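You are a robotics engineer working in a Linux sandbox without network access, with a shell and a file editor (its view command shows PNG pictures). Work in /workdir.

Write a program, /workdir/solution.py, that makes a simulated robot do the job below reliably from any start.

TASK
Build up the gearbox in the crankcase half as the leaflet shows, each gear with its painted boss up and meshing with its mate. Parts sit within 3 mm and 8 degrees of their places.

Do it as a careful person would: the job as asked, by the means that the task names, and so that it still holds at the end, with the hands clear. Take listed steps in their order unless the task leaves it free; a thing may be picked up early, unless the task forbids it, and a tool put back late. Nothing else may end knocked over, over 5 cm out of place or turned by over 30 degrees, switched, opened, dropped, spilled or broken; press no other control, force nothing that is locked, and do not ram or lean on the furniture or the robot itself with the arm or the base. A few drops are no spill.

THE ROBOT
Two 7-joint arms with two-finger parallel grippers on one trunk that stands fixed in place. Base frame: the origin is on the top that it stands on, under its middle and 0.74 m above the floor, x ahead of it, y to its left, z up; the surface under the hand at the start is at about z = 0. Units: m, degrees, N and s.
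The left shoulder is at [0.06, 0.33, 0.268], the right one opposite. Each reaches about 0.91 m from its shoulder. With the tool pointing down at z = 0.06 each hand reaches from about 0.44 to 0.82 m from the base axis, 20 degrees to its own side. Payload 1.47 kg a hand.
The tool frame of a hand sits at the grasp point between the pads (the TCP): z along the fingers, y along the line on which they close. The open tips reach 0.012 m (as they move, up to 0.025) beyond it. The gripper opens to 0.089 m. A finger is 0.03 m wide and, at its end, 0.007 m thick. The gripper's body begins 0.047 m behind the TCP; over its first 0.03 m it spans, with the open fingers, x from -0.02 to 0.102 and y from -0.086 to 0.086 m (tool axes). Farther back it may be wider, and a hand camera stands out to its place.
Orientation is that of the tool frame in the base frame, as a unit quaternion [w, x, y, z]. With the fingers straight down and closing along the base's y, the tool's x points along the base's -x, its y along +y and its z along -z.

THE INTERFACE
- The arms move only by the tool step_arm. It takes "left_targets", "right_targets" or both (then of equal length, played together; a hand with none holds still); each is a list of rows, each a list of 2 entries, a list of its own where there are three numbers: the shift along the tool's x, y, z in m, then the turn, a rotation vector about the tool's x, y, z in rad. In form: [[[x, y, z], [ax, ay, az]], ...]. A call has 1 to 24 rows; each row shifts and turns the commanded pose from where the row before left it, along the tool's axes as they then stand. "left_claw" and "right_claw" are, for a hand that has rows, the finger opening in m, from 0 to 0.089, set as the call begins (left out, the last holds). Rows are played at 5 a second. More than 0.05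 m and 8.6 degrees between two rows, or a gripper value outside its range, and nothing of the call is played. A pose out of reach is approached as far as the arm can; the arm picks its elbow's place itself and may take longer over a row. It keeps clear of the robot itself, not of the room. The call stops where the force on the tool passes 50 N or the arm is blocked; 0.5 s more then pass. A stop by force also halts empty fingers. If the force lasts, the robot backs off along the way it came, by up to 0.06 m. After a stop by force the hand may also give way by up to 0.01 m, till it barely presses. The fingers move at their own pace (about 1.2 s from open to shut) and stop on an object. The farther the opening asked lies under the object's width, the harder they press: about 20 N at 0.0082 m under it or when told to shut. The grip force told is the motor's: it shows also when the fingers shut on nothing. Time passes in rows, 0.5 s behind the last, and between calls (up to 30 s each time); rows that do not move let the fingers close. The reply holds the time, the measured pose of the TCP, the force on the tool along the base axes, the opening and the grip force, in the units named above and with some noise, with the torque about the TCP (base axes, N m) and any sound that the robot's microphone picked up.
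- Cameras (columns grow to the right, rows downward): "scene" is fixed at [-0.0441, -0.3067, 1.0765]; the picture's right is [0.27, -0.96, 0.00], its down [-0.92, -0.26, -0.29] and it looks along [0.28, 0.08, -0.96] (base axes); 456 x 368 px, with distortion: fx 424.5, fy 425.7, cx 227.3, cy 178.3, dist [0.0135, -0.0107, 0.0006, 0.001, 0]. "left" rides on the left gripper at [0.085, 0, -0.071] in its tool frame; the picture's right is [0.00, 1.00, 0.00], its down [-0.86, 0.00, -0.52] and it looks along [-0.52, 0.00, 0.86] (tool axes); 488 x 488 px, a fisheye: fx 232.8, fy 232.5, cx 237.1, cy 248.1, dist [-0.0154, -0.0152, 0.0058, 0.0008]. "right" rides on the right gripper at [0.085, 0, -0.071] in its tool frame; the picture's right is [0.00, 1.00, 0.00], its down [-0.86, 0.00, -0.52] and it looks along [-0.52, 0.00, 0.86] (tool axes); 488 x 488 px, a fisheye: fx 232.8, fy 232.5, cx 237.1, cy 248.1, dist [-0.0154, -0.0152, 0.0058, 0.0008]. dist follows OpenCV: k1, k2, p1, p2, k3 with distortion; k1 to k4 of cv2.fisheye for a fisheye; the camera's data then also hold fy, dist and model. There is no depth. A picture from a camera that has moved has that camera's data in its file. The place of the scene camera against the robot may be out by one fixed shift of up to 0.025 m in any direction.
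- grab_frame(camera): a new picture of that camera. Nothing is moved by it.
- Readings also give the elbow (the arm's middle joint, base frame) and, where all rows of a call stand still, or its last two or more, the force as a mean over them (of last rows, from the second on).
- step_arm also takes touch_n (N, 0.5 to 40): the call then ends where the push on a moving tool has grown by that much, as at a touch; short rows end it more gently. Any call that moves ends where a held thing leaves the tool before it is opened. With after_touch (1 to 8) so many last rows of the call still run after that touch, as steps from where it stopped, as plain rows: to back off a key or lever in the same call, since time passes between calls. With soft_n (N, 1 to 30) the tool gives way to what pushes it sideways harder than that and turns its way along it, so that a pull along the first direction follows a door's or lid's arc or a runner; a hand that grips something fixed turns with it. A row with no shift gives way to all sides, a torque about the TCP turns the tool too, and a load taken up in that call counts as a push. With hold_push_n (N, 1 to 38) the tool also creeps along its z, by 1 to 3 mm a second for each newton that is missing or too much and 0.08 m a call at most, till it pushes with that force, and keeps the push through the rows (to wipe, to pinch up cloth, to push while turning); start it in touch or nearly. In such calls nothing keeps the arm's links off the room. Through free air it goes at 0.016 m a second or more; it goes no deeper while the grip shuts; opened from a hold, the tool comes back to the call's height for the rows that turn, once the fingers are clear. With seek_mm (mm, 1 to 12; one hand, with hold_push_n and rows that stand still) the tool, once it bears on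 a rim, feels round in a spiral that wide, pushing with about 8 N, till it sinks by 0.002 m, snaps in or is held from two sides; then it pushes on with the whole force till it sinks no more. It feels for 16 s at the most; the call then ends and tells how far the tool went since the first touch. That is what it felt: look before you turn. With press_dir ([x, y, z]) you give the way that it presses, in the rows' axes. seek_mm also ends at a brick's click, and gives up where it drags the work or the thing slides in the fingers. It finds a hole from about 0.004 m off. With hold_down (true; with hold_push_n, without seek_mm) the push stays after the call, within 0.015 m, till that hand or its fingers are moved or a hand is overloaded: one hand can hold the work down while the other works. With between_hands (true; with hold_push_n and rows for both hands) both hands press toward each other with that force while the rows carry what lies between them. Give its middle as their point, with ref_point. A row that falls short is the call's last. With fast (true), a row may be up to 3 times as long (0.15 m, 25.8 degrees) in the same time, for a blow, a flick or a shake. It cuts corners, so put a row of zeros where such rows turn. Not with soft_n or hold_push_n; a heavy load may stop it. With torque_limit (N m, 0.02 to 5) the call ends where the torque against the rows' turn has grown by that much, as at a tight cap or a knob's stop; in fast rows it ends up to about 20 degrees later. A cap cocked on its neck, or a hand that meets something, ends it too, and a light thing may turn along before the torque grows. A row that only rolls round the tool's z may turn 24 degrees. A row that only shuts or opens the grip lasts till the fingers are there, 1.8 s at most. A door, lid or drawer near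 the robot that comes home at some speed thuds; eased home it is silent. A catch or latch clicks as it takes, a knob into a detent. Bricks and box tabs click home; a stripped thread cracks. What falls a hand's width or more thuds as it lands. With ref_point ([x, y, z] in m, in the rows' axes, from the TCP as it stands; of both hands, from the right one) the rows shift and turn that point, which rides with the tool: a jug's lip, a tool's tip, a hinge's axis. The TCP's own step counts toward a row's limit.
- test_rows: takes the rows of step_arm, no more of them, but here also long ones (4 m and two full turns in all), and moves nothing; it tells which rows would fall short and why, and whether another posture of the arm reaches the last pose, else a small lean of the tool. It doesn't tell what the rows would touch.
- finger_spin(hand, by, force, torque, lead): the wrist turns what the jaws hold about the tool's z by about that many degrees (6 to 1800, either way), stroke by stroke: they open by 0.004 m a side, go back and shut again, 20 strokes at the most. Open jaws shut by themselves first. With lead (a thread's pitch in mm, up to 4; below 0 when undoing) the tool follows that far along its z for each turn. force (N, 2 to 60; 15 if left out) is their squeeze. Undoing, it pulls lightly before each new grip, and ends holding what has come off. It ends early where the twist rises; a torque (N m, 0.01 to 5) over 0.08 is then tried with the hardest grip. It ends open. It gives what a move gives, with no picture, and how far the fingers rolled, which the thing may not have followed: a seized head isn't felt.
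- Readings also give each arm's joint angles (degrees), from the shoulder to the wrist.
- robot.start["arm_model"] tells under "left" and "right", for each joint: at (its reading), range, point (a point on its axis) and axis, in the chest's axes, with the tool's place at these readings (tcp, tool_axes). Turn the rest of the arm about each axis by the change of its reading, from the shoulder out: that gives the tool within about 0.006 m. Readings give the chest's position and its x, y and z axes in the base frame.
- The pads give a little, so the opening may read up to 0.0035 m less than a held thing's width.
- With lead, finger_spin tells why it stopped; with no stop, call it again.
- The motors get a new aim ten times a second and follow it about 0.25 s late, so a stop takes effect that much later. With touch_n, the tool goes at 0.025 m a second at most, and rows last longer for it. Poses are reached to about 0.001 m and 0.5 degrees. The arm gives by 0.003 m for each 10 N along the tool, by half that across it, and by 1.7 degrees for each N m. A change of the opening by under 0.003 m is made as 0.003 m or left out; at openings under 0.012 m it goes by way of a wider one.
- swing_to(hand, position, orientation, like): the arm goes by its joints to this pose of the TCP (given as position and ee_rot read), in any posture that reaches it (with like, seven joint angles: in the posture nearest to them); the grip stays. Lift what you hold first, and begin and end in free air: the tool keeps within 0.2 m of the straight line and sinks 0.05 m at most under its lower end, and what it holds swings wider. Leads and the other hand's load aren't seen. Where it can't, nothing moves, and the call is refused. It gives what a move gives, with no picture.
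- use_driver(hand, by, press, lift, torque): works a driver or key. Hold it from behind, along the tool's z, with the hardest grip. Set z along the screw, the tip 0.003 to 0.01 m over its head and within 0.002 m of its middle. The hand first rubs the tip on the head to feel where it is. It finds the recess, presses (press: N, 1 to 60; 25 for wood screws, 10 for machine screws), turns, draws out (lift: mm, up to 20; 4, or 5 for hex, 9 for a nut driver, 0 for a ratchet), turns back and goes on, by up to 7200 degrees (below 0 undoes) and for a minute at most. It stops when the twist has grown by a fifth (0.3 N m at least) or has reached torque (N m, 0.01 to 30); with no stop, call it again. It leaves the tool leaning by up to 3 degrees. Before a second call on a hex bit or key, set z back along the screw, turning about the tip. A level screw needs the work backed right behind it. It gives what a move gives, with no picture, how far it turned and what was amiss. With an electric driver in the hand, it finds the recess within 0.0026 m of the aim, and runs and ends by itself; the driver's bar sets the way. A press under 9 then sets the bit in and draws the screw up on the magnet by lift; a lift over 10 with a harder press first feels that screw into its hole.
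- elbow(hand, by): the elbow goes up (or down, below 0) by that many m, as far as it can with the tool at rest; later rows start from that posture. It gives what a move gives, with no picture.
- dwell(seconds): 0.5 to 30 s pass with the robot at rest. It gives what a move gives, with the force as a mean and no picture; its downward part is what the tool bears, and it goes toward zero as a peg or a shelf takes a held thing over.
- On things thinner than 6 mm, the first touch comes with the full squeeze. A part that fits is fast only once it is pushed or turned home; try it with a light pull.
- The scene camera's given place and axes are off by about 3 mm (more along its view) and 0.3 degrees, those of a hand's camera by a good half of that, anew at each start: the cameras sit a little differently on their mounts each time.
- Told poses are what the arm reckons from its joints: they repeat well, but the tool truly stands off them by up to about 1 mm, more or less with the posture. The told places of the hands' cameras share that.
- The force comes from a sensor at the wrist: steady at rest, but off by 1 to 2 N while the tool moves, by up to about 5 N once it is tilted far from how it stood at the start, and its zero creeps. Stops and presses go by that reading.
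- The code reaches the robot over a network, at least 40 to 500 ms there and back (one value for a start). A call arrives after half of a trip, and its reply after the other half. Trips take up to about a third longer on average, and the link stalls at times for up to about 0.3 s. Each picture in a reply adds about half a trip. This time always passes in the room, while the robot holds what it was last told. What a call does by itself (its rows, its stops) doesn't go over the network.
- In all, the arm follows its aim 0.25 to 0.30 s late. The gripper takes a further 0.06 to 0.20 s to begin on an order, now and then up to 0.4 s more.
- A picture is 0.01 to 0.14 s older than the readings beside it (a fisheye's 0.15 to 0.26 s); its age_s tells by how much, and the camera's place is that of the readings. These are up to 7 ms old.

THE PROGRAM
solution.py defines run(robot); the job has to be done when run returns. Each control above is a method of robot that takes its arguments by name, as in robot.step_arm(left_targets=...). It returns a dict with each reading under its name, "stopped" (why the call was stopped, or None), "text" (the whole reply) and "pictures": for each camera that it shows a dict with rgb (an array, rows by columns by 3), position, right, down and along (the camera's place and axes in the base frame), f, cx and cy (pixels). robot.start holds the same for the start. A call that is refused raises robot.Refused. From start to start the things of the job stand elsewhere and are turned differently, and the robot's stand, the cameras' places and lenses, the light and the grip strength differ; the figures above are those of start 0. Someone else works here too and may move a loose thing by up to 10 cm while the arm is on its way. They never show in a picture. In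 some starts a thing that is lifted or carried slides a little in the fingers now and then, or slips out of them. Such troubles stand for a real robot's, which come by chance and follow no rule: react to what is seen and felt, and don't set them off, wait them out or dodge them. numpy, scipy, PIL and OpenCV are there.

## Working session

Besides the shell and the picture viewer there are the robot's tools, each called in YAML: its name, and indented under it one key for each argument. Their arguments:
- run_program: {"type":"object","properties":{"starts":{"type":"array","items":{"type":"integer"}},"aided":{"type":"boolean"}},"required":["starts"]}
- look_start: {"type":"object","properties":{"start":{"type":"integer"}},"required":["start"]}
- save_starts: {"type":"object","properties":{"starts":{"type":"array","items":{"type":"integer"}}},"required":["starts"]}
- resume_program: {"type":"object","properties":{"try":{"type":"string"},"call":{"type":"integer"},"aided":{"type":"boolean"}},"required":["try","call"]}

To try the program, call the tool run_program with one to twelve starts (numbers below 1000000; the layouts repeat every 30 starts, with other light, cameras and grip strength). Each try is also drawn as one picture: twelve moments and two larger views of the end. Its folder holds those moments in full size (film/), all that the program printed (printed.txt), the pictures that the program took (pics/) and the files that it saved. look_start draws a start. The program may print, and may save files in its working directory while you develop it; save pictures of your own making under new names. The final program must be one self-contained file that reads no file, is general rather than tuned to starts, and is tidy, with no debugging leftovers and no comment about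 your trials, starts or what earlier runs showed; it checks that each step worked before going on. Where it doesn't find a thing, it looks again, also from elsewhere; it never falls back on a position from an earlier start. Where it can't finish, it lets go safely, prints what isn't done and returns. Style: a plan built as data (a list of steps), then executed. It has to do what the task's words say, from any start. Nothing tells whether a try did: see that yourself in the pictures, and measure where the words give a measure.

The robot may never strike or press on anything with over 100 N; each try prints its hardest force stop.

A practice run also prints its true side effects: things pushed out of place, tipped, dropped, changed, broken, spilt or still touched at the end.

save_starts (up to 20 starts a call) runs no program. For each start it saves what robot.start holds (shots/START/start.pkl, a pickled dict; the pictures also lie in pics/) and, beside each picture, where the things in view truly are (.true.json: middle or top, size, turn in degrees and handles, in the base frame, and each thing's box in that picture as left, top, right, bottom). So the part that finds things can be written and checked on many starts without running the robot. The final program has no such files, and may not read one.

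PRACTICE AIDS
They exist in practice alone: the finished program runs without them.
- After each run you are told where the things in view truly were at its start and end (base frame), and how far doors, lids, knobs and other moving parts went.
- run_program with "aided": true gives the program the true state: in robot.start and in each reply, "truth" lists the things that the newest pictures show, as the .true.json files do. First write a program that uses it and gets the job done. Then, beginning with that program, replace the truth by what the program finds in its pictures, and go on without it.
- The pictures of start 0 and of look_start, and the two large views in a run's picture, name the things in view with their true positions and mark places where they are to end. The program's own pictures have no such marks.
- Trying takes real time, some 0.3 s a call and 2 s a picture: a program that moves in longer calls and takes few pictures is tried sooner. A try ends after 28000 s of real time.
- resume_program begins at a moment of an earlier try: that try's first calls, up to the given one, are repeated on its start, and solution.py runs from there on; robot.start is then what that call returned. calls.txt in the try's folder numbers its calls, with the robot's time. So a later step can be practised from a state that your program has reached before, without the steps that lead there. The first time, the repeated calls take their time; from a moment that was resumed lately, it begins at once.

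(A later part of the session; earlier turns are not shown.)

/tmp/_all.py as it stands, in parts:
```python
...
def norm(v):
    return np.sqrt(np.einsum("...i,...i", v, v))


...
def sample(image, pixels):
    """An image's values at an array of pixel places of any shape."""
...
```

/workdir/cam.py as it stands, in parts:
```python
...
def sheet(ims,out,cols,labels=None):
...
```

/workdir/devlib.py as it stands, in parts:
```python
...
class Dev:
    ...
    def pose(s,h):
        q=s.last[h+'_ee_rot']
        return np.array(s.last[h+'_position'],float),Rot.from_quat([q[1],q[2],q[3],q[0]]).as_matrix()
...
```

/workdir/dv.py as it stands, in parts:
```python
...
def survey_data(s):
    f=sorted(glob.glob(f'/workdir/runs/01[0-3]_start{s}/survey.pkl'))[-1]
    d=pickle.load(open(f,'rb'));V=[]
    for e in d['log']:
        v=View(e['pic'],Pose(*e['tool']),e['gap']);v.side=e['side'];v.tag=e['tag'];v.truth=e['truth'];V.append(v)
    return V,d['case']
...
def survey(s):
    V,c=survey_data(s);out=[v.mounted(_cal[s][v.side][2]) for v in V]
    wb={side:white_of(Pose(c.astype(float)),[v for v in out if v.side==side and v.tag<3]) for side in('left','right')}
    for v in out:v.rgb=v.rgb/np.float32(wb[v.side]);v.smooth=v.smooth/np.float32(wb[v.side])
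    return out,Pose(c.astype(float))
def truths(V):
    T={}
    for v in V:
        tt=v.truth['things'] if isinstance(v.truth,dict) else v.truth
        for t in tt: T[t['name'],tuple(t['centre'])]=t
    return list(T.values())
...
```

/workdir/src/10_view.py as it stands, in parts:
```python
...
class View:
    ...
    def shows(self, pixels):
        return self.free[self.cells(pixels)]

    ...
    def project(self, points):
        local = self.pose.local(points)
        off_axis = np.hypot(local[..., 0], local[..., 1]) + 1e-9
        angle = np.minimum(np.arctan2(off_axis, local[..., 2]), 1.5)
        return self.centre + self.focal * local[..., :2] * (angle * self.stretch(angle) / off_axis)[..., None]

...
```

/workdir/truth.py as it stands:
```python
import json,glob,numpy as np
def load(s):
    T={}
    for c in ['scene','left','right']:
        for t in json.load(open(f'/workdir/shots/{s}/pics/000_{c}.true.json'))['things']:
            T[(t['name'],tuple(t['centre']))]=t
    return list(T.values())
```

```bash
cd /workdir && cat src/40_arm.py src/45_room.py dv.py
```

```text
# ---------------------------------------------------------------- arms

STILL = [[0, 0, 0], [0, 0, 0]]


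class Arm:
    """One arm with its gripper and its camera."""

    def __init__(self, robot, side):
        self.robot = robot
        self.side = side
        self.sign = 1 if side == "left" else -1
        self.reading = robot.start
        self.shoulder = 1000 * (np.array(robot.start["chest position"]) + robot.start["arm_model"][side]["point"][0])
        self.mount = np.zeros(9)

    def read(self, name):
        return np.array(self.reading[f"{self.side}_{name}"], float)

    @property
    def tool(self):
        w, x, y, z = self.read("ee_rot")
        return Pose(1000 * self.read("position"), Rotation.from_quat([x, y, z, w]).as_matrix())

    @property
    def gap(self):
        return 1000 * float(self.read("finger_gap"))

    def bearing(self, tool):
        return azimuth(tool.at - self.shoulder)

    def twist(self, tool):
        """How far the camera stands from the side that faces away from the shoulder: about the last joint's angle."""
        return wrap(lean_and_side(tool.axes)[1] - self.bearing(tool))

    def path(self, start, goal, stride=40.0, twist=None):
        """Poses along a straight line, turning the way round that keeps the last joint in its range."""
        (lean, side), (goal_lean, _) = lean_and_side(start.axes), lean_and_side(goal.axes)
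        twist = self.twist(start) if twist is None else twist
        sweep = self.twist(goal) - twist + wrap(self.bearing(goal) - self.bearing(start))
        count = int(np.ceil(max(norm(goal.at - start.at) / stride, (abs(sweep) + norm(goal_lean - lean)) / 8, 1)))
        return [Pose(start.at + t * (goal.at - start.at),
                     turn(lean + t * (goal_lean - lean)) @ upright_tool(start.at, side + t * sweep).axes)
                for t in np.arange(1, count + 1) / count]

    def path_to(self, goal, stride=40.0):
        twist, joint = self.twist(self.tool), self.sign * self.read("joint angles")[6]
        return self.path(self.tool, goal, stride, twist + 360 * round((joint - twist) / 360))

    def rows(self, poses):
        steps = [a.inverse() * b for a, b in zip([self.tool] + poses, poses)]
        return [[(step.at / 1000).tolist(), np.radians(turn_of(step.axes)).tolist()] for step in steps]

    def play(self, rows, opening=None, **options):
        """Plays rows, and tells why they were stopped, if they were."""
        if opening is not None:
            options[f"{self.side}_claw"] = float(np.clip(opening, 0, WIDE_OPEN)) / 1000
        for first in range(0, len(rows), 24):
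            self.reading = self.robot.step_arm(**{f"{self.side}_targets": rows[first:first + 24]}, **options)
            if self.reading["stopped"]:
                return self.reading["stopped"]
        return None

    def move(self, goal, opening=None, stride=40.0, **options):
        return self.play(self.rows(self.path_to(goal, stride)), opening, **options)

    def look(self):
        self.play([STILL])
        picture = self.robot.grab_frame(camera=self.side)["pictures"][self.side]
        return View(picture, self.tool, self.gap).mounted(self.mount)




# ---------------------------------------------------------------- what stands in the way

MARGIN = 10.0


@dataclass(eq=False)
class Solid:
    """Something to keep clear of: its frame, the box round it in that frame, and a finer distance if it has one."""
    pose: Pose
    low: np.ndarray
    high: np.ndarray
    distance: callable = None

    def gaps(self, points):
        """How far each set of points stays from it, up to the margin. The points are sets by points by 3."""
        corners = self.pose(np.array(list(itertools.product(*zip(self.low, self.high)))))
        near = np.ones(points.shape[:2], bool)
        for k in range(3):
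            near &= (points[..., k] > corners[:, k].min() - MARGIN) & (points[..., k] < corners[:, k].max() + MARGIN)
        local = self.pose.local(points[near])
        gaps = np.full(len(points), MARGIN)
        distances = self.distance(local) if self.distance else box_distance(local, self.low, self.high)
        np.minimum.at(gaps, np.nonzero(near)[0], distances)
        return gaps


def solid_of(shape, pose):
    return Solid(pose, vec(-shape.radius, -shape.radius, 0), vec(shape.radius, shape.radius, shape.height), shape.distance)


def post(at, radius, top):
    def distance(points):
        return box_distance(np.stack([norm(points[:, :2]), points[:, 2]], 1), vec(-radius, 0), vec(radius, top))
    return Solid(Pose(at * (1, 1, 0)), vec(-radius, -radius, 0), vec(radius, radius, top), distance)


def fixed_solids(case):
    """The bench, the board with its racks, and the case's floor, wall and bosses."""
    solids = [Solid(Pose(np.zeros(3)), vec(-2000, -2000, -500), vec(2000, 2000, 0))]
    solids += [Solid(case, vec(x0, y0, 0), vec(x1, y1, top)) for x0, x1, y0, y1, top in BLOCKS]
    solids += [post(case(at), radius, at[2]) for at, radius in CASE_POSTS]
    return solids + [Solid(case, vec(-90, -140, 0), vec(105, 135, RIM_TOP), tub_distance)]


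def hand_points(opening):
    """Points all over the gripper, closer together on the fingers."""
    points = []
    for low, high in hand_boxes(opening):
        pitch = 5 if high[2] > -30 else 10
        lines = [np.linspace(a, b, int(np.ceil((b - a) / pitch)) + 1) for a, b in zip(low, high)]
        grid = np.stack(np.meshgrid(*lines), -1).reshape(-1, 3)
        points.append(grid[box_distance(grid, low, high) > -0.1])
    return np.concatenate(points)


def gaps_at(solids, points, poses):
    """How far points that ride in each of some frames stay from each solid: poses by solids."""
    placed = np.array([pose(points) for pose in poses], np.float32)
    return np.stack([solid.gaps(placed) for solid in solids], 1)


def crowding(gaps):
    """A cost that grows as the gaps close, and rules a pose out where one of them is all but shut."""
    return np.where(gaps.min(-1) < 0.7, np.inf, (3 * (1 - gaps / MARGIN) ** 3).sum(-1))
"dev helpers on top of the production sources"
import glob,pickle,sys,json,time
import numpy as np
np.set_printoptions(precision=2,suppress=True,linewidth=200)
_src=''.join(open(f).read()+'\n' for f in sorted(glob.glob('/workdir/src/*.py')))
open('/tmp/_all.py','w').write(_src)
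exec(compile(_src,'/tmp/_all.py','exec'))
from cam import sheet
import truth as _t
def survey_data(s):
    f=sorted(glob.glob(f'/workdir/runs/01[0-3]_start{s}/survey.pkl'))[-1]
    d=pickle.load(open(f,'rb'));V=[]
    for e in d['log']:
        v=View(e['pic'],Pose(*e['tool']),e['gap']);v.side=e['side'];v.tag=e['tag'];v.truth=e['truth'];V.append(v)
    return V,d['case']
def topview(v,x0,x1,y0,y1,z,px):
    X,Y=np.meshgrid(np.arange(x1,x0,-px),np.arange(y1,y0,-px),indexing='ij')
    uv=v.project(np.stack([X,Y,0*X+z],-1)).astype(np.float32)
    return np.clip(cv2.remap(v.rgb,uv[...,0],uv[...,1],cv2.INTER_CUBIC),0,255).astype(np.uint8)
_cal=pickle.load(open('/workdir/cal.pkl','rb'))
def survey(s):
    V,c=survey_data(s);out=[v.mounted(_cal[s][v.side][2]) for v in V]
    wb={side:white_of(Pose(c.astype(float)),[v for v in out if v.side==side and v.tag<3]) for side in('left','right')}
    for v in out:v.rgb=v.rgb/np.float32(wb[v.side]);v.smooth=v.smooth/np.float32(wb[v.side])
    return out,Pose(c.astype(float))
def truths(V):
    T={}
    for v in V:
        tt=v.truth['things'] if isinstance(v.truth,dict) else v.truth
        for t in tt: T[t['name'],tuple(t['centre'])]=t
    return list(T.values())
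def crop(v,at,half,size=240,up=None):
    "virtual pinhole view toward a point"
    d=unit(at-v.pose.at);r=unit(np.cross(d,UP if up is None else up));dn=np.cross(d,r)
    a=np.linspace(-half,half,size);P=at+a[None,:,None]*r+a[:,None,None]*dn
    uv=v.project(P).astype(np.float32)
    im=np.clip(cv2.remap(v.rgb,uv[...,0],uv[...,1],cv2.INTER_CUBIC),0,255).astype(np.uint8)
    def to(Q):
        q=Q-v.pose.at;q=v.pose.at+q*(norm(at-v.pose.at)/(q@d))[:,None]-at
        return np.stack([q@r,q@dn],1)/half*(size-1)/2+(size-1)/2
    return im,to
def dots(im,uv,col=(255,0,0)):
    for p in uv:
        if abs(p).max()<5000: cv2.circle(im,(int(p[0]*16),int(p[1]*16)),10,col,-1,cv2.LINE_AA,4)
    return im
def runsnaps(run):
    out=[]
    for f in sorted(glob.glob(f'/workdir/runs/{run}/snap*.pkl')):
        d=pickle.load(open(f,'rb'));out.append((f.split('/')[-1],d))
    return out
def old_views(run,mounts={'left':[2.01,-.21,.08,.251,-.041,-.156],'right':[-1.54,-.06,-.26,-.013,.203,-.066]}):
    out=[]
    for n,d in runsnaps(run):
        side=n.split('_')[2];st=d['state'];w,x,y,z=st[side+'_ee_rot']
        v=View(d['pic'],Pose(1000*np.array(st[side+'_position']),Rotation.from_quat([x,y,z,w]).as_matrix()),1000*st[side+'_finger_gap'])
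        v=v.mounted(np.concatenate([mounts[side],(v.tool(CAMERA_IN_TOOL)-v.told.at)*[1,1,0]]));v.truth=d['truth'];v.side=side;out.append(v)
    return out
SH={'shaft bearing':BEARING,'main shaft':MAIN_SHAFT,'lay shaft':LAY_SHAFT,'thrust washer':WASHER,'shift drum':DRUM,'kick start spindle':SPINDLE,'oil strainer':STRAINER,
'white marked lay gear':gear(34,GREY),'red marked main gear':gear(17,RED),'red marked lay gear':gear(31,RED),'yellow marked main gear':gear(20,YELLOW),'yellow marked lay gear':gear(28,YELLOW),'blue marked main gear':gear(26,BLUE),'blue marked lay gear':gear(22,BLUE)}
def runlog(run):
    out=[]
    for e in pickle.load(open(f'/workdir/runs/{run}/log.pkl','rb')):
        v=View(e['pic'],Pose(*e['tool']),e['gap']).mounted(e['mount']);v.tag=e['tag'];v.side=e['side'];v.truth=e.get('truth');out.append(v)
    return out
def true_pose(t):
    c=1000*np.array(t['centre'])
    return Pose(vec(c[0],c[1],1000*t['foot_top_z'][0]),turn(UP,t['yaw']))
def sideview(v,pose,h,half=20,px=.25):
    a=pose.axis;s=unit(np.cross(a,v.pose.at-pose.along(h/2)))
    Z,S=np.meshgrid(np.arange(-8,h+8,px),np.arange(-half,half,px));P=pose.at+Z[...,None]*a+S[...,None]*s
    uv=v.project(P).astype(np.float32);im=np.clip(cv2.remap(v.rgb,uv[...,0],uv[...,1],cv2.INTER_CUBIC)*1.4,0,255).astype(np.uint8)
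    for z in range(0,int(h)+6,5):
        c=int((z+8)/px);cv2.line(im,(c,0),(c,6),(0,255,0))
        if z%10==0:cv2.putText(im,str(z),(c-6,18),0,.35,(0,255,0))
    for r in range(-15,16,5):cv2.line(im,(0,int((r+half)/px)),(6,int((r+half)/px)),(0,255,0))
    return im
```

```bash
cd /workdir && cat x_phys2.py t_find.py t_find_show.py
```

```text
import pickle,time
np.set_printoptions(precision=2,suppress=True,linewidth=200)
SH={'shaft bearing':BEARING,'main shaft':MAIN_SHAFT,'lay shaft':LAY_SHAFT,'thrust washer':WASHER,'shift drum':DRUM,'kick start spindle':SPINDLE,'oil strainer':STRAINER,
'white marked lay gear':gear(34,WHITE),'red marked main gear':gear(17,RED),'red marked lay gear':gear(31,RED),'yellow marked main gear':gear(20,YELLOW),'yellow marked lay gear':gear(28,YELLOW),'blue marked main gear':gear(26,BLUE),'blue marked lay gear':gear(22,BLUE),'dowel':DOWEL}
def hold_of(width,end,spin,tilt=0,offset=0):
    axes=turn(UP,spin)@turn(NORTH,tilt)@np.diag([1.,-1,-1])
    return Pose(end*UP+offset*axes[:,0]-tip_reach(width)*axes[:,2],axes)
def run(robot):
    print(list(robot.start));robot.start.setdefault('arm_model',pickle.load(open('/workdir/shots/24/start.pkl','rb'))['arm_model']);robot.start.update({k:v for k,v in robot.dwell(seconds=.5).items() if k not in robot.start})
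    arms={s:Arm(robot,s) for s in('left','right')};L,R=arms.values();log=[]
    def look(a,tag):
        a.play([STILL]);r=robot.grab_frame(camera=a.side)
        log.append(dict(tag=tag,side=a.side,pic=r['pictures'][a.side],tool=(a.tool.at,a.tool.axes),gap=a.gap,truth=r['truth'],mount=a.mount.copy()))
        v=View(r['pictures'][a.side],a.tool,a.gap).mounted(a.mount);v.truth=r['truth'];return v
    def park(a): a.move(upright_tool(a.shoulder*[1,1,0]+[230,a.sign*200,330],a.sign*40))
    def st(a,tag):
        r=a.reading;print(f"  {tag}: t{r['time_s']} tcp{a.tool.at} F{a.read('contact_force')} gap {a.gap:.1f} gf {a.read('finger_force')} stop={r['stopped']}",[l for l in r['text'].split('\n') if not l.startswith(('left','right','time_s','chest'))])
    def settle(a,g,**o):
        for i in range(3):
            a.move(g,**o)
            if norm(a.tool.at-g.at)<.35:break
        return a.tool.at-g.at
    L.mount=vec(-1.26,-1.05,1.94,-0.09,-0.05,-0.01,1.02,0.66,0);R.mount=vec(0.98,1.06,0.23,-0.12,0.06,0,-1.31,0.75,0)
    cases={L:Pose(vec(368.85,146.8,0)),R:Pose(vec(369.53,146.2,0))};case=cases[L]
    robot.start['truth']=pickle.load(open('/workdir/t24.pkl','rb'))
    T={(t['name'],tuple(t['centre'])):t for t in robot.start['truth']}
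    T=[dict(name=t['name'],shape=SH[t['name']],pose=Pose(vec(1000*t['centre'][0],1000*t['centre'][1],1000*t['foot_top_z'][0]),turn(UP,t['yaw']))) for t in T.values() if t['name'] in SH]
    fixed=fixed_solids(case);cur=[R];T+=[dict(name='dowel',shape=DOWEL,pose=Pose(vec(240.1,-25.5,12))),dict(name='dowel',shape=DOWEL,pose=Pose(vec(243.3,-204.8,12)))]
    def truth_of(v,name,near):
        c=[t for t in v.truth if name in t['name']]
        if not c:return None
        t=min(c,key=lambda t:norm(1000*vec(*t['centre'])-near));return {k:t[k] for k in('centre','yaw','tilt','foot_top_z')}
    def job(name,seat,width,end,a,top,k=0,psi=None,push=10):
        print('==',name)
        if cur[0] not in(None,a):park(cur[0])
        cur[0]=a;case=cases[a]
        p=[t for t in T if t['name']==name][k];sh=p['shape'];sol=fixed+[solid_of(t['shape'],t['pose']) for t in T if t is not p]
        pts=hand_points(width+9)
        def best(pose,spins):
            tools=[pose*hold_of(width,end,s) for s in spins]
            c=crowding(np.minimum(gaps_at(sol,pts,tools),gaps_at(sol,pts,[t.shifted(30*UP) for t in tools])))+np.array([(a.twist(t)/130)**4 for t in tools])
            return spins[int(c.argmin())],c.min()
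        spins=[0,180] if sh is STRAINER else list(range(0,360,10))
        spin,c=best(p['pose'],spins);hold=hold_of(width,end,spin);g=p['pose']*hold
        up=lambda t,z:Pose(vec(t.at[0],t.at[1],max(z,t.at[2])),t.axes)
        a.move(up(a.tool,230));a.move(up(g,230),width+9);v1=look(a,'pre');a.move(g.shifted(45*UP));v2=look(a,'hover')
        q,f=fit_pose(sh,p['pose'],[v1,v2],(3,3,.1,.01,.01,3 if sh is STRAINER else .01));print('  spin',spin,round(c,2),'fit',q.at-p['pose'].at,round(f,2));g=q*hold
        a.move(g.shifted(6*UP));e=settle(a,g,touch_n=8);st(a,f'at grasp {e}')
        a.play([STILL],max(0,width-9));a.play([STILL]*2);st(a,'closed')
        held=a.tool.inverse()*q
        a.move(g.shifted(30*UP),stride=10);a.move(up(g,170+g.at[2]-q.at[2]+20));a.play([STILL]*3);st(a,'lifted')
        v=look(a,'held');q2,f=fit_pose(sh,a.tool*held,[v],(2,2,2,3,3,3 if sh is STRAINER else .01));print('  in hand',(a.tool.inverse()*q2).at,held.at,turn_of((a.tool.inverse()*q2).axes@held.axes.T),round(f,2),truth_of(v,name,a.tool.at))
        held.at[1]=0
        tgt=case*Pose(seat,turn(UP,90));s2,c=best(tgt,spins)
        def goal(case):
            t=case*Pose(seat,turn(UP,90))*hold_of(width,end,s2);return t.shifted(case(seat)-t(held.at))
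        g=goal(case);a.move(up(g,a.tool.at[2]));rise=top-seat[2]
        a.move(g.shifted((rise+15)*UP));v=look(a,'over');c2,_,f=fit_case(case,[v],a.mount,[.01,.001],(2,1.5,1.5));print('  case',c2.at-case.at,round(f,2),'spin',s2,round(c,2))
        g=goal(c2);e=settle(a,g.shifted((rise+3)*UP));st(a,f'over {e}')
        a.move(g.shifted(-2*UP),stride=5,touch_n=3);st(a,f'down {a.tool.at-g.at}')
        if 'washer' not in name:
            a.play([STILL]*6,hold_push_n=push);st(a,f'push {a.tool.at-g.at}')
        if a.tool.at[2]-g.at[2]>1:
            if sh.teeth and a.tool.at[2]-g.at[2]<12:
                a.play([[[0,0,0],[0,0,np.radians(2)]]]*12,hold_push_n=3);st(a,f'twist {a.tool.at-g.at}')
            else:
                a.play([STILL]*6,hold_push_n=push,seek_mm=3);st(a,f'seek {a.tool.at-g.at}')
        v=look(a,'in');print('  ',truth_of(v,name,case(seat)))
        a.play([STILL],width+9);a.move(up(a.tool,190));st(a,'out');v=look(a,'done');print('  ',truth_of(v,name,case(seat)),'aim',case(seat))
        p['pose']=case*Pose(seat)
        pickle.dump(log,open('log.pkl','wb'))
    print(robot.test_rows(left_targets=L.rows([upright_tool(vec(300,300,200),0),upright_tool(vec(220,353,43),0)])).keys())
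    print(robot.test_rows(left_targets=L.rows([upright_tool(vec(300,300,200),0),upright_tool(vec(220,353,43),0)]))['text'][:400])
    job('dowel',FAR_LUG-12*UP,10,13,R,58,0,push=15)
    job('dowel',NEAR_LUG-12*UP,10,13,R,58,1,push=15)
    job('oil strainer',SLOT-22*UP,5,26,R,50,push=15)
    job('kick start spindle',KICK_BOSS-14*UP,13.6,62,L,56)
    job('shift drum',DRUM_BOSS-12*UP,34,58,L,56)
    job('thrust washer',vec(0,0,95),27,-2.5,L,142)
from dv import *
SH['dowel']=DOWEL
def work(s):
    t0=time.time();V,c=survey(s);H=Hull(V,c.at+[-330,-480,0],c.at+[290,480,124]);T=truths(V);out=[]
    H.leave_out(Solid(c,vec(-90,-140,0),vec(105,135,200),lambda p:rim_distance(p)-3))
    H.leave_out(Solid(c,vec(175,-230,0),vec(500,200,300)));H.leave_out(Solid(c,vec(-400,420,0),vec(150,600,300)))
    for y,r in((330,66),(-330,66)):H.leave_out(post(vec(60,y,0),r,300))
    for name,sh in SH.items():
        tt=[t for t in T if t['name']==name];n=len(tt) or 2;C=[]
        for g,A in enumerate(attitudes(sh)):
            if g and name!='dowel' and all(t['tilt']<5 for t in tt) and s%10:continue
            C+=[(p,sc,g) for p,sc in candidates(sh,H.guesses(sh,A,(0,12,20),8),V,[],n)]
        out.append((name,[(p.at,p.axes,sc,g) for p,sc,g in C],tt))
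    return out,time.time()-t0
if __name__=='__main__':
    from multiprocessing import Pool
    L=list(map(int,sys.argv[1:])) or range(30)
    R=dict(zip(L,Pool(2).map(work,L,1)));pickle.dump(R,open('find.pkl','wb'));print([round(r[1]) for r in R.values()])
from dv import *
SH['dowel']=DOWEL
R=pickle.load(open('find.pkl','rb'))
for name,sh in SH.items():
    good=[];bad=[];miss=[];err=[]
    for s,(out,_) in R.items():
        _,C,tt=[o for o in out if o[0]==name][0];C=sorted([(sc,Pose(a,x)) for a,x,sc,g in C],key=lambda c:-c[0])
        if name=='dowel':
            D=[]
            for sc,p in C:
                if all(norm(p.along(10)-q.along(10))>12 for _,q in D):D.append((sc,p))
            print('  dowel',s,[(round(float(sc),2),np.round(p.along(10)).astype(int).tolist(),round(between(p.axis,UP))) for sc,p in D[:3]]);continue
        hit=lambda p,t:norm(p.along(sh.height/2)-1000*np.array(t['centre']))<6 and (abs(between(p.axis,UP)-t['tilt'])<15 or 'bear' in name or 'wash' in name)
        for t in tt:
            h=[(sc,p) for sc,p in C if hit(p,t)]
            if h:good.append(h[0][0]);err.append((norm(h[0][1].along(sh.height/2)-1000*np.array(t['centre'])),abs(between(h[0][1].axis,UP)-t['tilt'])))
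            else:miss.append(s)
        b=[(round(float(sc),2),s,round(between(p.axis,UP))) for sc,p in C if not any(hit(p,t) for t in tt)]
        bad+=b[:1]
    if good:print(name,'true',np.percentile(good,[0,10,50]),'err',np.percentile(err,90,0),'miss',miss,'false',sorted(bad)[::-1][:4])
```

View /workdir/start0/pics/000_scene.png

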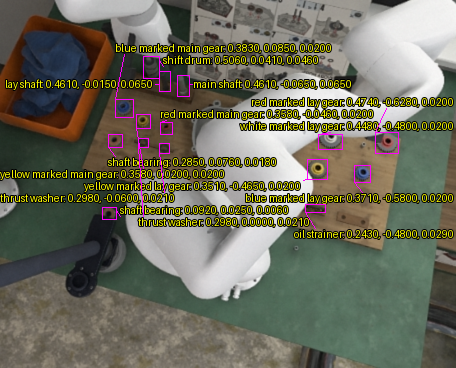

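```bash
cd /workdir && ls v | head -80; cat t_lay.py; cat dev_collect.py; cat cam.py | head -60; cat runs/015_start24/printed.txt | cut -c1-330 | head -70
```

```text
a.png
b.png
from dv import *
from PIL import Image
ims=[]
for s in range(int(sys.argv[1]),int(sys.argv[2])):
    V,case=survey(s);c=case.at
    X,Y=np.meshgrid(np.arange(200,-300,-1.9),np.arange(470,-470,-1.9),indexing='ij');P=np.stack([X+c[0],Y+c[1],0*X+14],-1)
    acc=0;W=0
    for v in V:
        uv=v.project(P);d=P-v.pose.at;w=v.shows(uv)*(-d[...,2]/norm(d))**24/norm(d)**2+1e-30
        acc=acc+sample(v.rgb,uv)*w[...,None];W=W+w
    ims.append(np.clip(acc/W[...,None]*1.2,0,255).astype(np.uint8))
sheet(ims,'a',4,list(range(int(sys.argv[1]),int(sys.argv[2]))))
import pickle
def run(robot):
    arms={s:Arm(robot,s) for s in ('left','right')}
    T=robot.start['truth']
    T=T['things'] if isinstance(T,dict) else T
    st=[t for t in T if t['name']=='oil strainer'][0]['centre']
    case=vec(st[0]*1000+126,st[1]*1000+227,0)
    log=[]
    def snap(a,tag):
        a.play([STILL]);r=robot.grab_frame(camera=a.side)
        log.append(dict(tag=tag,side=a.side,pic=r['pictures'][a.side],tool=(a.tool.at,a.tool.axes),gap=a.gap,truth=r['truth']))
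    def park(a):
        a.move(upright_tool(a.shoulder*[1,1,0]+[230,a.sign*200,330],a.sign*40))
    for a in arms.values():
        a.move(upright_tool(a.tool.at*[1,1,0]+[0,0,350],180-1e-3*a.sign)) if False else None
    park(arms['right'])
    VIEWS={'left':[(-20,-10,190,-100),(-20,-10,150,-10),(-20,-10,190,70),(-170,130,220,20),(-60,300,220,-100),(60,200,220,-90),(75,300,220,0),(20,320,220,90)],
           'right':[(-20,-30,190,100),(-20,-30,150,10),(-20,-30,190,-70),(-150,-150,220,0),(-50,-280,220,100),(60,-290,220,0),(0,-310,220,-90)]}
    for s in ('left','right'):
        a=arms[s]
        for i,(x,y,z,psi) in enumerate(VIEWS[s]):
            g=upright_tool(case+[x,y,z],psi)
            why=a.move(g)
            if why or norm(a.tool.at-g.at)>5 or abs(a.read('joint angles')[6])>150: print(s,i,why,np.round(a.tool.at-g.at),a.read('joint angles'))
            snap(a,i)
        if s=='left':park(a)
    a=arms['right']
    if False:
        a.move(upright_tool(vec(st[0]*1000+60,st[1]*1000,200),0))
        for dx,dy,psi in ((0,0,0),(0,0,90),(-50,20,0),(-80,20,0),(-50,100,0)):
            r=robot.test_rows(right_targets=a.rows([upright_tool(vec(st[0]*1000+dx,st[1]*1000+dy,z),psi) for z in (200,150,100,60,40)]))
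            print(dx,dy,psi,{k:v for k,v in r.items() if k not in('truth','pictures')})
    pickle.dump(dict(log=log,case=case),open('survey.pkl','wb'))
import numpy as np, cv2, pickle, json
from PIL import Image
class Cam:
    def __init__(s,p):
        s.rgb=np.asarray(p['rgb']) if 'rgb' in p else None
        s.pos=np.array(p['position'],float)
        R=np.array([p['right'],p['down'],p['along']],float).T
        u,_,vt=np.linalg.svd(R); s.R=u@vt
        s.fx=p['f'];s.fy=p.get('fy',p['f']);s.cx=p['cx'];s.cy=p['cy']
        s.d=np.array(p['dist'],float);s.fish=p['model']=='fisheye'
    def project(s,P):
        P=np.asarray(P,float);q=(P-s.pos)@s.R
        x,y,z=q[...,0],q[...,1],q[...,2]
        if s.fish:
            r=np.hypot(x,y)+1e-12;t=np.arctan2(r,z);t2=t*t;d=s.d
            k=t*(1+t2*(d[0]+t2*(d[1]+t2*(d[2]+t2*d[3]))))/r
            u,v=x*k,y*k
        else:
            a,b=x/z,y/z;r2=a*a+b*b;k1,k2,p1,p2,k3=s.d
            k=1+r2*(k1+r2*(k2+r2*k3))
            u=a*k+2*p1*a*b+p2*(r2+2*a*a);v=b*k+p1*(r2+2*b*b)+2*p2*a*b
        return np.stack([s.cx+s.fx*u,s.cy+s.fy*v],-1)
    def ray(s,uv):
        uv=np.asarray(uv,float);a=(uv[...,0]-s.cx)/s.fx;b=(uv[...,1]-s.cy)/s.fy
        if s.fish:
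            r=np.hypot(a,b)+1e-12;t=r.copy();d=s.d
            for _ in range(8):
                t2=t*t;t=r/(1+t2*(d[0]+t2*(d[1]+t2*(d[2]+t2*d[3]))))
            q=np.stack([a/r*np.sin(t),b/r*np.sin(t),np.cos(t)],-1)
        else:
            k1,k2,p1,p2,k3=s.d;x,y=a.copy(),b.copy()
            for _ in range(8):
                r2=x*x+y*y;k=1+r2*(k1+r2*(k2+r2*k3))
                x=(a-2*p1*x*y-p2*(r2+2*x*x))/k;y=(b-p1*(r2+2*y*y)-2*p2*x*y)/k
            q=np.stack([x,y,np.ones_like(x)],-1);q/=np.linalg.norm(q,axis=-1,keepdims=True)
        return q@s.R.T
    def at_z(s,uv,z):
        r=s.ray(uv);return s.pos+r*((z-s.pos[2])/r[...,2])[...,None]
    def plane(s,o,ex,ey,w,h,interp=cv2.INTER_CUBIC):
        i,j=np.meshgrid(np.arange(w),np.arange(h))
        P=np.asarray(o)+i[...,None]*np.asarray(ex)+j[...,None]*np.asarray(ey)
        uv=s.project(P).astype(np.float32)
        return cv2.remap(s.rgb,uv[...,0],uv[...,1],interp)
def tri(obs):
    A=np.zeros((3,3));b=np.zeros(3)
    for c,uv in obs:
        r=c.ray(np.array(uv,float));M=np.eye(3)-np.outer(r,r);A+=M;b+=M@c.pos
    return np.linalg.solve(A,b)
def start(s):
    d=pickle.load(open(f'/workdir/shots/{s}/start.pkl','rb'))
    return {k:Cam(v) for k,v in d['pictures'].items()}
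def loadpic(path):
    p=json.load(open(path[:-4]+'.json'));p['rgb']=np.array(Image.open(path).convert('RGB'));return Cam(p)
def snaps(run):
    import glob
    out=[]
    for f in sorted(glob.glob(f'/workdir/runs/{run}/snap*.pkl')):
        d=pickle.load(open(f,'rb'));c=Cam(d['pic']);c.truth=d.get('truth');c.state=d.get('state');c.name=f.split('/')[-1][5:-4];out.append(c)
    return out
def sheet(ims,out,cols,labels=None):
['stopped', 'text', 'time_s', 'left_position', 'left_ee_rot', 'left_contact_force', 'left_mean force', 'left_moment', 'left_finger_gap', 'left_finger_force', 'left_joint angles', 'left_elbow', 'right_position', 'right_ee_rot', 'right_contact_force', 'right_mean force', 'right_moment', 'right_finger_gap', 'right_finger_force', 'r
dict_keys(['stopped', 'text', 'left hand would fall short', 'truth', 'pictures'])
left hand would fall short: row 2 (row 2: joint 4 at its end (1 is at the shoulder); short by 0.017 m and 0.0 degrees; another posture of the arm reaches the last pose)
== dowel
  spin 90 0.0 fit [ 0.48 -0.2  -0.01] 0.6
  at grasp [ 0.62  0.4  -0.35]: t296.1 tcp[241.2 -25.3  49.8] F[0.  0.  0.4] gap 19.1 gf 0.1 stop=None []
  closed: t298.5 tcp[241.2 -25.3  49.8] F[ 0.  -0.1  0.5] gap 10.1 gf 27.7 stop=None []
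  lifted: t302.6 tcp[239.6 -25.9 228.4] F[0.1 0.  0.2] gap 10.1 gf 27.4 stop=None []
  in hand [-1.01  0.11 38.29] [-0.4  -0.73 37.8 ] [ 0.75 -1.15 -0.01] 0.3 None
  case [0.08 0.14 0.  ] 0.19 spin 330 4.59
  over [-0.25 -0.17  0.6 ]: t310.9 tcp[443.9 234.   99.4] F[0.  0.1 0.2] gap 10.1 gf 27.5 stop=None []
  down [0.25 0.43 4.1 ]: t312.4 tcp[444.4 234.6  87.9] F[-0.3 -0.4  1. ] gap 10.1 gf 27.7 stop=stopped in row 4 (right hand): the force on the tool changed by as much as was asked; the commanded pose now lies on the row's line, as far along as the tool got ["stopped in row 4 (right hand): the force on the tool changed by as much
  push [0.65 1.03 3.3 ]: t314.2 tcp[444.8 235.2  87.1] F[-4.6 -4.9 14.6] gap 10.1 gf 27.7 stop=None []
  seek [-1.15 -1.47  0.4 ]: t329.5 tcp[443.  232.7  84.2] F[-0.2  0.   0.8] gap 9.7 gf 27.7 stop=stopped in row 6 (right hand): it sank and bears again, or is held from two sides; the commanded pose is now the measured one ['the right tool went since the first touch: [-0.0018, -0.0026, -0.0028]', 'stopped in row 6 (right hand): 
   None
  out: t333.1 tcp[443.  233.5 190.4] F[0.2 0.1 0.4] gap 18.7 gf 0.0 stop=None []
   None aim [443.73 233.8   46.  ]
== dowel
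  spin 30 0.41 fit [ 0.4  -0.82 -0.01] 0.6
  at grasp [ 0.9  -0.28 -0.85]: t345.3 tcp[ 244.6 -205.9   49.3] F[0.  0.1 0.4] gap 18.7 gf 0.0 stop=None []
  closed: t347.8 tcp[ 244.6 -205.9   49.3] F[0.  0.1 0.4] gap 10.1 gf 27.6 stop=None []
  lifted: t351.8 tcp[ 243.5 -205.3  228.5] F[0.  0.  0.1] gap 10.1 gf 28.0 stop=None []
  in hand [-1.55  0.16 37.07] [-0.71 -0.71 37.31] [ 1.41 -0.7  -0.  ] 0.1 None
  case [0.04 0.74 0.  ] 0.43 spin 50 5.56
  over [ 0.17  0.31 -0.51]: t361.1 tcp[294.8  39.2  97.8] F[-0.2  0.   0.2] gap 10.1 gf 28.2 stop=None []
  down [-0.13 -0.19  7.09]: t362.4 tcp[294.5  38.7  90.4] F[0.2 0.7 0.2] gap 10.1 gf 27.8 stop=stopped in row 4 (right hand): the force on the tool changed by as much as was asked; the commanded pose now lies on the row's line, as far along as the tool got ["stopped in row 4 (right hand): the force on the tool changed by as much
  push [-0.43  0.51  0.99]: t364.2 tcp[294.2  39.4  84.3] F[-3.6 -6.1 15. ] gap 10.1 gf 27.9 stop=None []
   None
  out: t368.1 tcp[294.7  39.1 184.1] F[0.  0.1 0.2] gap 18.7 gf 0.0 stop=None []
   None aim [295.13  37.7   46.  ]
== oil strainer
  spin 180 0.01 fit [ 0.28 -0.21  0.  ] 0.65
  at grasp [ 0.12  0.01 -0.02]: t378.8 tcp[243.4 -80.2  62.9] F[-0.1  0.   0.3] gap 13.7 gf 0.1 stop=None []
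  closed: t381.2 tcp[243.5 -80.2  62.9] F[ 0.3 -0.1  0.3] gap 4.7 gf 26.6 stop=None []
  lifted: t385.3 tcp[243.  -81.2 240.6] F[0. 0. 0.] gap 4.7 gf 25.9 stop=None []
  in hand [-0.67  0.39 51.01] [-0.01 -0.08 50.9 ] [-0.4  -0.02 -0.08] 0.4 {'centre': [0.243, -0.081, 0.207], 'yaw': -91.0, 'tilt': 0, 'foot_top_z': [0.19, 0.224]}
  case [0.36 0.45 0.  ] 0.44 spin 0 inf
  over [0.31 0.44 0.9 ]: t393.1 tcp[314.2 140.1 104.8] F[-0.3 -0.8  5.9] gap 4.7 gf 26.8 stop=None []
  down [ 0.01  0.24 26.  ]: t394.1 tcp[313.9 139.9 104.9] F[-0.6 -0.2  1.9] gap 4.7 gf 26.2 stop=stopped in row 2 (right hand): the force on the tool changed by as much as was asked; the commanded pose now lies on the row's line, as far along as the tool got ["stopped in row 2 (right hand): the force on the tool changed by as mu
  push [ 1.21  2.74 25.  ]: t395.9 tcp[315.1 142.4 103.9] F[-1.4 -1.8 14.2] gap 4.7 gf 26.5 stop=None []
  seek [ 0.01  3.24 25.8 ]: t412.7 tcp[313.9 142.9 104.7] F[-0.2 -1.9  7.6] gap 4.7 gf 26.5 stop=None ['the right tool went since the first touch: [-0.0013, 0.0006, 0.001]']
   {'centre': [0.314, 0.143, 0.071], 'yaw': -87.0, 'tilt': 1, 'foot_top_z': [0.054, 0.088]}
  out: t416.5 tcp[313.7 142.3 185.7] F[0.  0.1 0. ] gap 14.0 gf 0.0 stop=None []
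   {'centre': [0.299, 0.141, 0.058], 'yaw': -86.0, 'tilt': 66, 'foot_top_z': [0.048, 0.069]} aim [313.53 139.2   28.  ]
== kick start spindle
  spin 100 0.0 fit [-0.71 -0.51  0.01] 0.46
  at grasp [ 0.11 -0.49  0.74]: t431.5 tcp[320.4 395.  100. ] F[-0.1 -0.1 -0.8] gap 21.8 gf 0.1 stop=None []
  closed: t433.8 tcp[320.4 395.1  99.9] F[-0.3  0.4 -0.6] gap 13.7 gf 24.3 stop=None []
  lifted: t437.6 tcp[320.  395.4 276.4] F[-0.1  0.1 -2.4] gap 13.7 gf 24.5 stop=None []
  in hand [ 0.32  0.04 88.49] [ 0.7  -0.3  87.89] [0.29 1.17 0.01] 0.31 {'centre': [0.321, 0.396, 0.233], 'yaw': -83.0, 'tilt': 1, 'foot_top_z': [0.189, 0.277]}
  case [ 0.4  -0.02  0.  ] 0.32 spin 230 0.0
  over [-0.85  0.17 -0.79]: t445.7 tcp[355.8  47.2 146.1] F[-0.3 -0.2 -2.4] gap 13.7 gf 24.5 stop=None []
  down [-0.05 -0.13 -1.79]: t447.1 tcp[356.6  46.9 128.1] F[-0.5  0.5 -2.7] gap 13.7 gf 24.6 stop=None []
  push [ 1.05 -1.03 -3.89]: t448.9 tcp[357.7  46.  126. ] F[-1.4  2.4  8.5] gap 13.7 gf 24.9 stop=None []
   {'centre': [0.358, 0.046, 0.083], 'yaw': -140.0, 'tilt': 2, 'foot_top_z': [0.038, 0.127]}
  out: t452.7 tcp[356.8  46.4 185. ] F[ 0.4  0.2 -1. ] gap 23.0 gf 0.1 stop=None []
   {'centre': [0.357, 0.047, 0.082], 'yaw': -141.0, 'tilt': 0, 'foot_top_z': [0.038, 0.126]} aim [356.85  46.6   42.  ]
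== shift drum
  spin 260 0.0 fit [ 0.3  -0.57  0.03] 0.42
  at grasp [ 0.4   0.47 -0.15]: t464.1 tcp[505.7 388.9  82.6] F[ 0.1 -0.3 -0.8] gap 43.3 gf 0.1 stop=None []
  closed: t466.8 tcp[505.8 388.8  82.6] F[ 0.1 -0.4 -0.7] gap 33.5 gf 27.3 stop=None []
  lifted: t471.1 tcp[506.  388.  272.9] F[ 0.  -0.2 -3.2] gap 33.5 gf 26.9 stop=None []
  in hand [-0.79 -0.25 81.62] [-0.84 -0.03 82.56] [ 0.08 -0.24  0.  ] 0.31 {'centre': [0.505, 0.388, 0.236], 'yaw': 105.0, 'tilt': 1, 'foot_top_z': [0.19, 0.283]}
  case [0.31 0.13 0.  ] 0.15 spin 240 0.0
  over [ 0.21  0.21 -0.16]: t477.3 tcp[430.1 128.5 141.4] F[-0.3 -0.7 -3.6] gap 33.5 gf 27.6 stop=None []
  down [-0.09  0.51 -1.26]: t478.7 tcp[429.8 128.8 125.3] F[ 0.4 -0.3 -3.6] gap 33.5 gf 27.6 stop=None []
  push [ 0.51 -0.29 -5.96]: t480.5 tcp[430.4 128.  120.6] F[-3.   3.   6.8] gap 33.5 gf 27.5 stop=None []
   {'centre': [0.43, 0.128, 0.084], 'yaw': 69.0, 'tilt': 1, 'foot_top_z': [0.038, 0.13]}
  out: t484.1 tcp[429.5 128.4 185.6] F[ 0.2  0.3 -0.8] gap 42.9 gf 0.2 stop=None []
   {'centre': [0.429, 0.129, 0.084], 'yaw': 69.0, 'tilt': 0, 'foot_top_z': [0.038, 0.13]} aim [428.85 128.6   44.  ]
```

```bash
cd /workdir && export OMP_NUM_THREADS=1 OPENBLAS_NUM_THREADS=1 && cat > t_lay.py <<'EOF'
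from dv import *
ims=[];L=list(map(int,sys.argv[1:]))
for s in L:
    V,case=survey(s);c=case.at
    X,Y=np.meshgrid(np.arange(220,-330,-1.5),np.arange(500,-470,-1.5),indexing='ij');P=np.stack([X+c[0],Y+c[1],0*X+14],-1)
    acc=0;W=0
    for v in V:
        uv=v.project(P);d=P-v.pose.at;w=v.shows(uv)*(-d[...,2]/norm(d))**24/norm(d)**2+1e-30
        acc=acc+sample(v.rgb,uv)*w[...,None];W=W+w
    ims.append(np.clip(acc/W[...,None]*1.2,0,255).astype(np.uint8))
sheet(ims,'a',3,L)
EOF
python t_lay.py 0 2 4 7 9 16 21 22 23 29 10 20
python - <<'EOF'
from dv import *
for s in range(30):
    V,c=survey_data(s)
    T=truths(V)
    o=[]
    for t in T:
        p=1000*np.array(t['centre'])-c
        if t['tilt']>3 or abs(t['foot_top_z'][0]-.012)>.003 and 'washer' not in t['name']: o.append(f"{t['name'].replace(' marked','')}@{p[0]:.0f},{p[1]:.0f} z{1000*t['foot_top_z'][0]:.0f} t{t['tilt']}")
    print(s,c[:2].round(),'; '.join(o))
EOF
```

```text
0 [ 369. -253.] shaft bearing@-277,278 z0 t0; shift drum@137,294 z0 t0; kick start spindle@92,341 z18 t0
1 [319.  -3.] shaft bearing@-234,-52 z0 t0; yellow main gear@147,295 z-2 t20; kick start spindle@92,341 z18 t0
2 [369.  47.] red lay gear@142,-350 z-3 t18; kick start spindle@20,315 z9 t90
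3 [319.  -3.] shaft bearing@-229,6 z0 t0; red main gear@148,295 z0 t0
4 [319. -53.] main shaft@142,333 z0 t0; shift drum@2,230 z6 t90; kick start spindle@92,341 z18 t0
5 [319. 147.] red lay gear@141,-339 z-3 t18
6 [319.  -3.] main shaft@143,239 z0 t0; shift drum@146,292 z0 t0; kick start spindle@-70,234 z20 t0
7 [319.  47.] kick start spindle@-8,173 z6 t89
8 [369.  47.] shaft bearing@-291,148 z0 t0; kick start spindle@137,329 z0 t0
9 [369. -53.] shaft bearing@-221,-19 z0 t0; shift drum@142,267 z0 t0; kick start spindle@13,336 z2 t74
10 [319.  -3.] shaft bearing@-194,-86 z-4 t26; shift drum@141,278 z0 t0
11 [369. -53.] shaft bearing@-266,7 z0 t0; kick start spindle@148,318 z0 t0
12 [319.  -3.] shaft bearing@-225,-87 z0 t0; main shaft@147,257 z0 t0; kick start spindle@92,341 z18 t0
13 [ 369. -153.] shaft bearing@-257,305 z0 t0; shift drum@149,334 z0 t0
14 [369.  -3.] kick start spindle@143,278 z0 t0
15 [369.  47.] shaft bearing@-225,168 z0 t0; shift drum@144,249 z0 t0
16 [369. -53.] shaft bearing@-221,261 z0 t0; red main gear@145,353 z-2 t23; red lay gear@132,-329 z-3 t25; kick start spindle@210,287 z-1 t90
17 [369.  47.] red main gear@143,261 z-3 t25; blue main gear@148,352 z-3 t17
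18 [319.  -3.] shaft bearing@-266,-67 z0 t0; main shaft@148,284 z0 t0; red lay gear@136,-315 z-3 t21; kick start spindle@92,341 z18 t0
19 [369.  47.] shaft bearing@-244,185 z0 t0; shaft bearing@-255,-32 z0 t0; yellow main gear@135,282 z-1 t36; shift drum@141,355 z0 t0
20 [369. -53.] shaft bearing@-194,283 z-1 t25; shaft bearing@-190,27 z-3 t31; red main gear@144,346 z-2 t24; yellow main gear@149,273 z-2 t19
21 [369. -53.] shaft bearing@-267,260 z0 t0; main shaft@159,177 z3 t49; red main gear@143,280 z0 t25; kick start spindle@92,341 z18 t0
22 [369.  97.] kick start spindle@146,258 z0 t0
23 [369.  47.] shaft bearing@-247,-4 z0 t0; shaft bearing@-295,112 z0 t0; shift drum@142,245 z0 t0; kick start spindle@214,317 z-6 t90
24 [369. 147.] shift drum@136,242 z0 t0
25 [369.  -3.] shaft bearing@-238,61 z0 t0; red main gear@146,338 z0 t0; blue lay gear@146,-331 z-1 t19; kick start spindle@144,270 z0 t0
26 [ 369. -153.] shaft bearing@-279,292 z0 t0; shaft bearing@-247,85 z0 t0; red lay gear@137,-359 z-2 t20; shift drum@143,342 z0 t0; kick start spindle@92,341 z18 t0
27 [369. -53.] shift drum@145,252 z0 t0; kick start spindle@149,316 z0 t0
28 [319.  -3.] shaft bearing@-292,185 z0 t0; shift drum@141,351 z0 t0
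29 [369. -53.] shaft bearing@-234,85 z0 t0; red main gear@146,279 z-1 t23; kick start spindle@18,356 z6 t89
```

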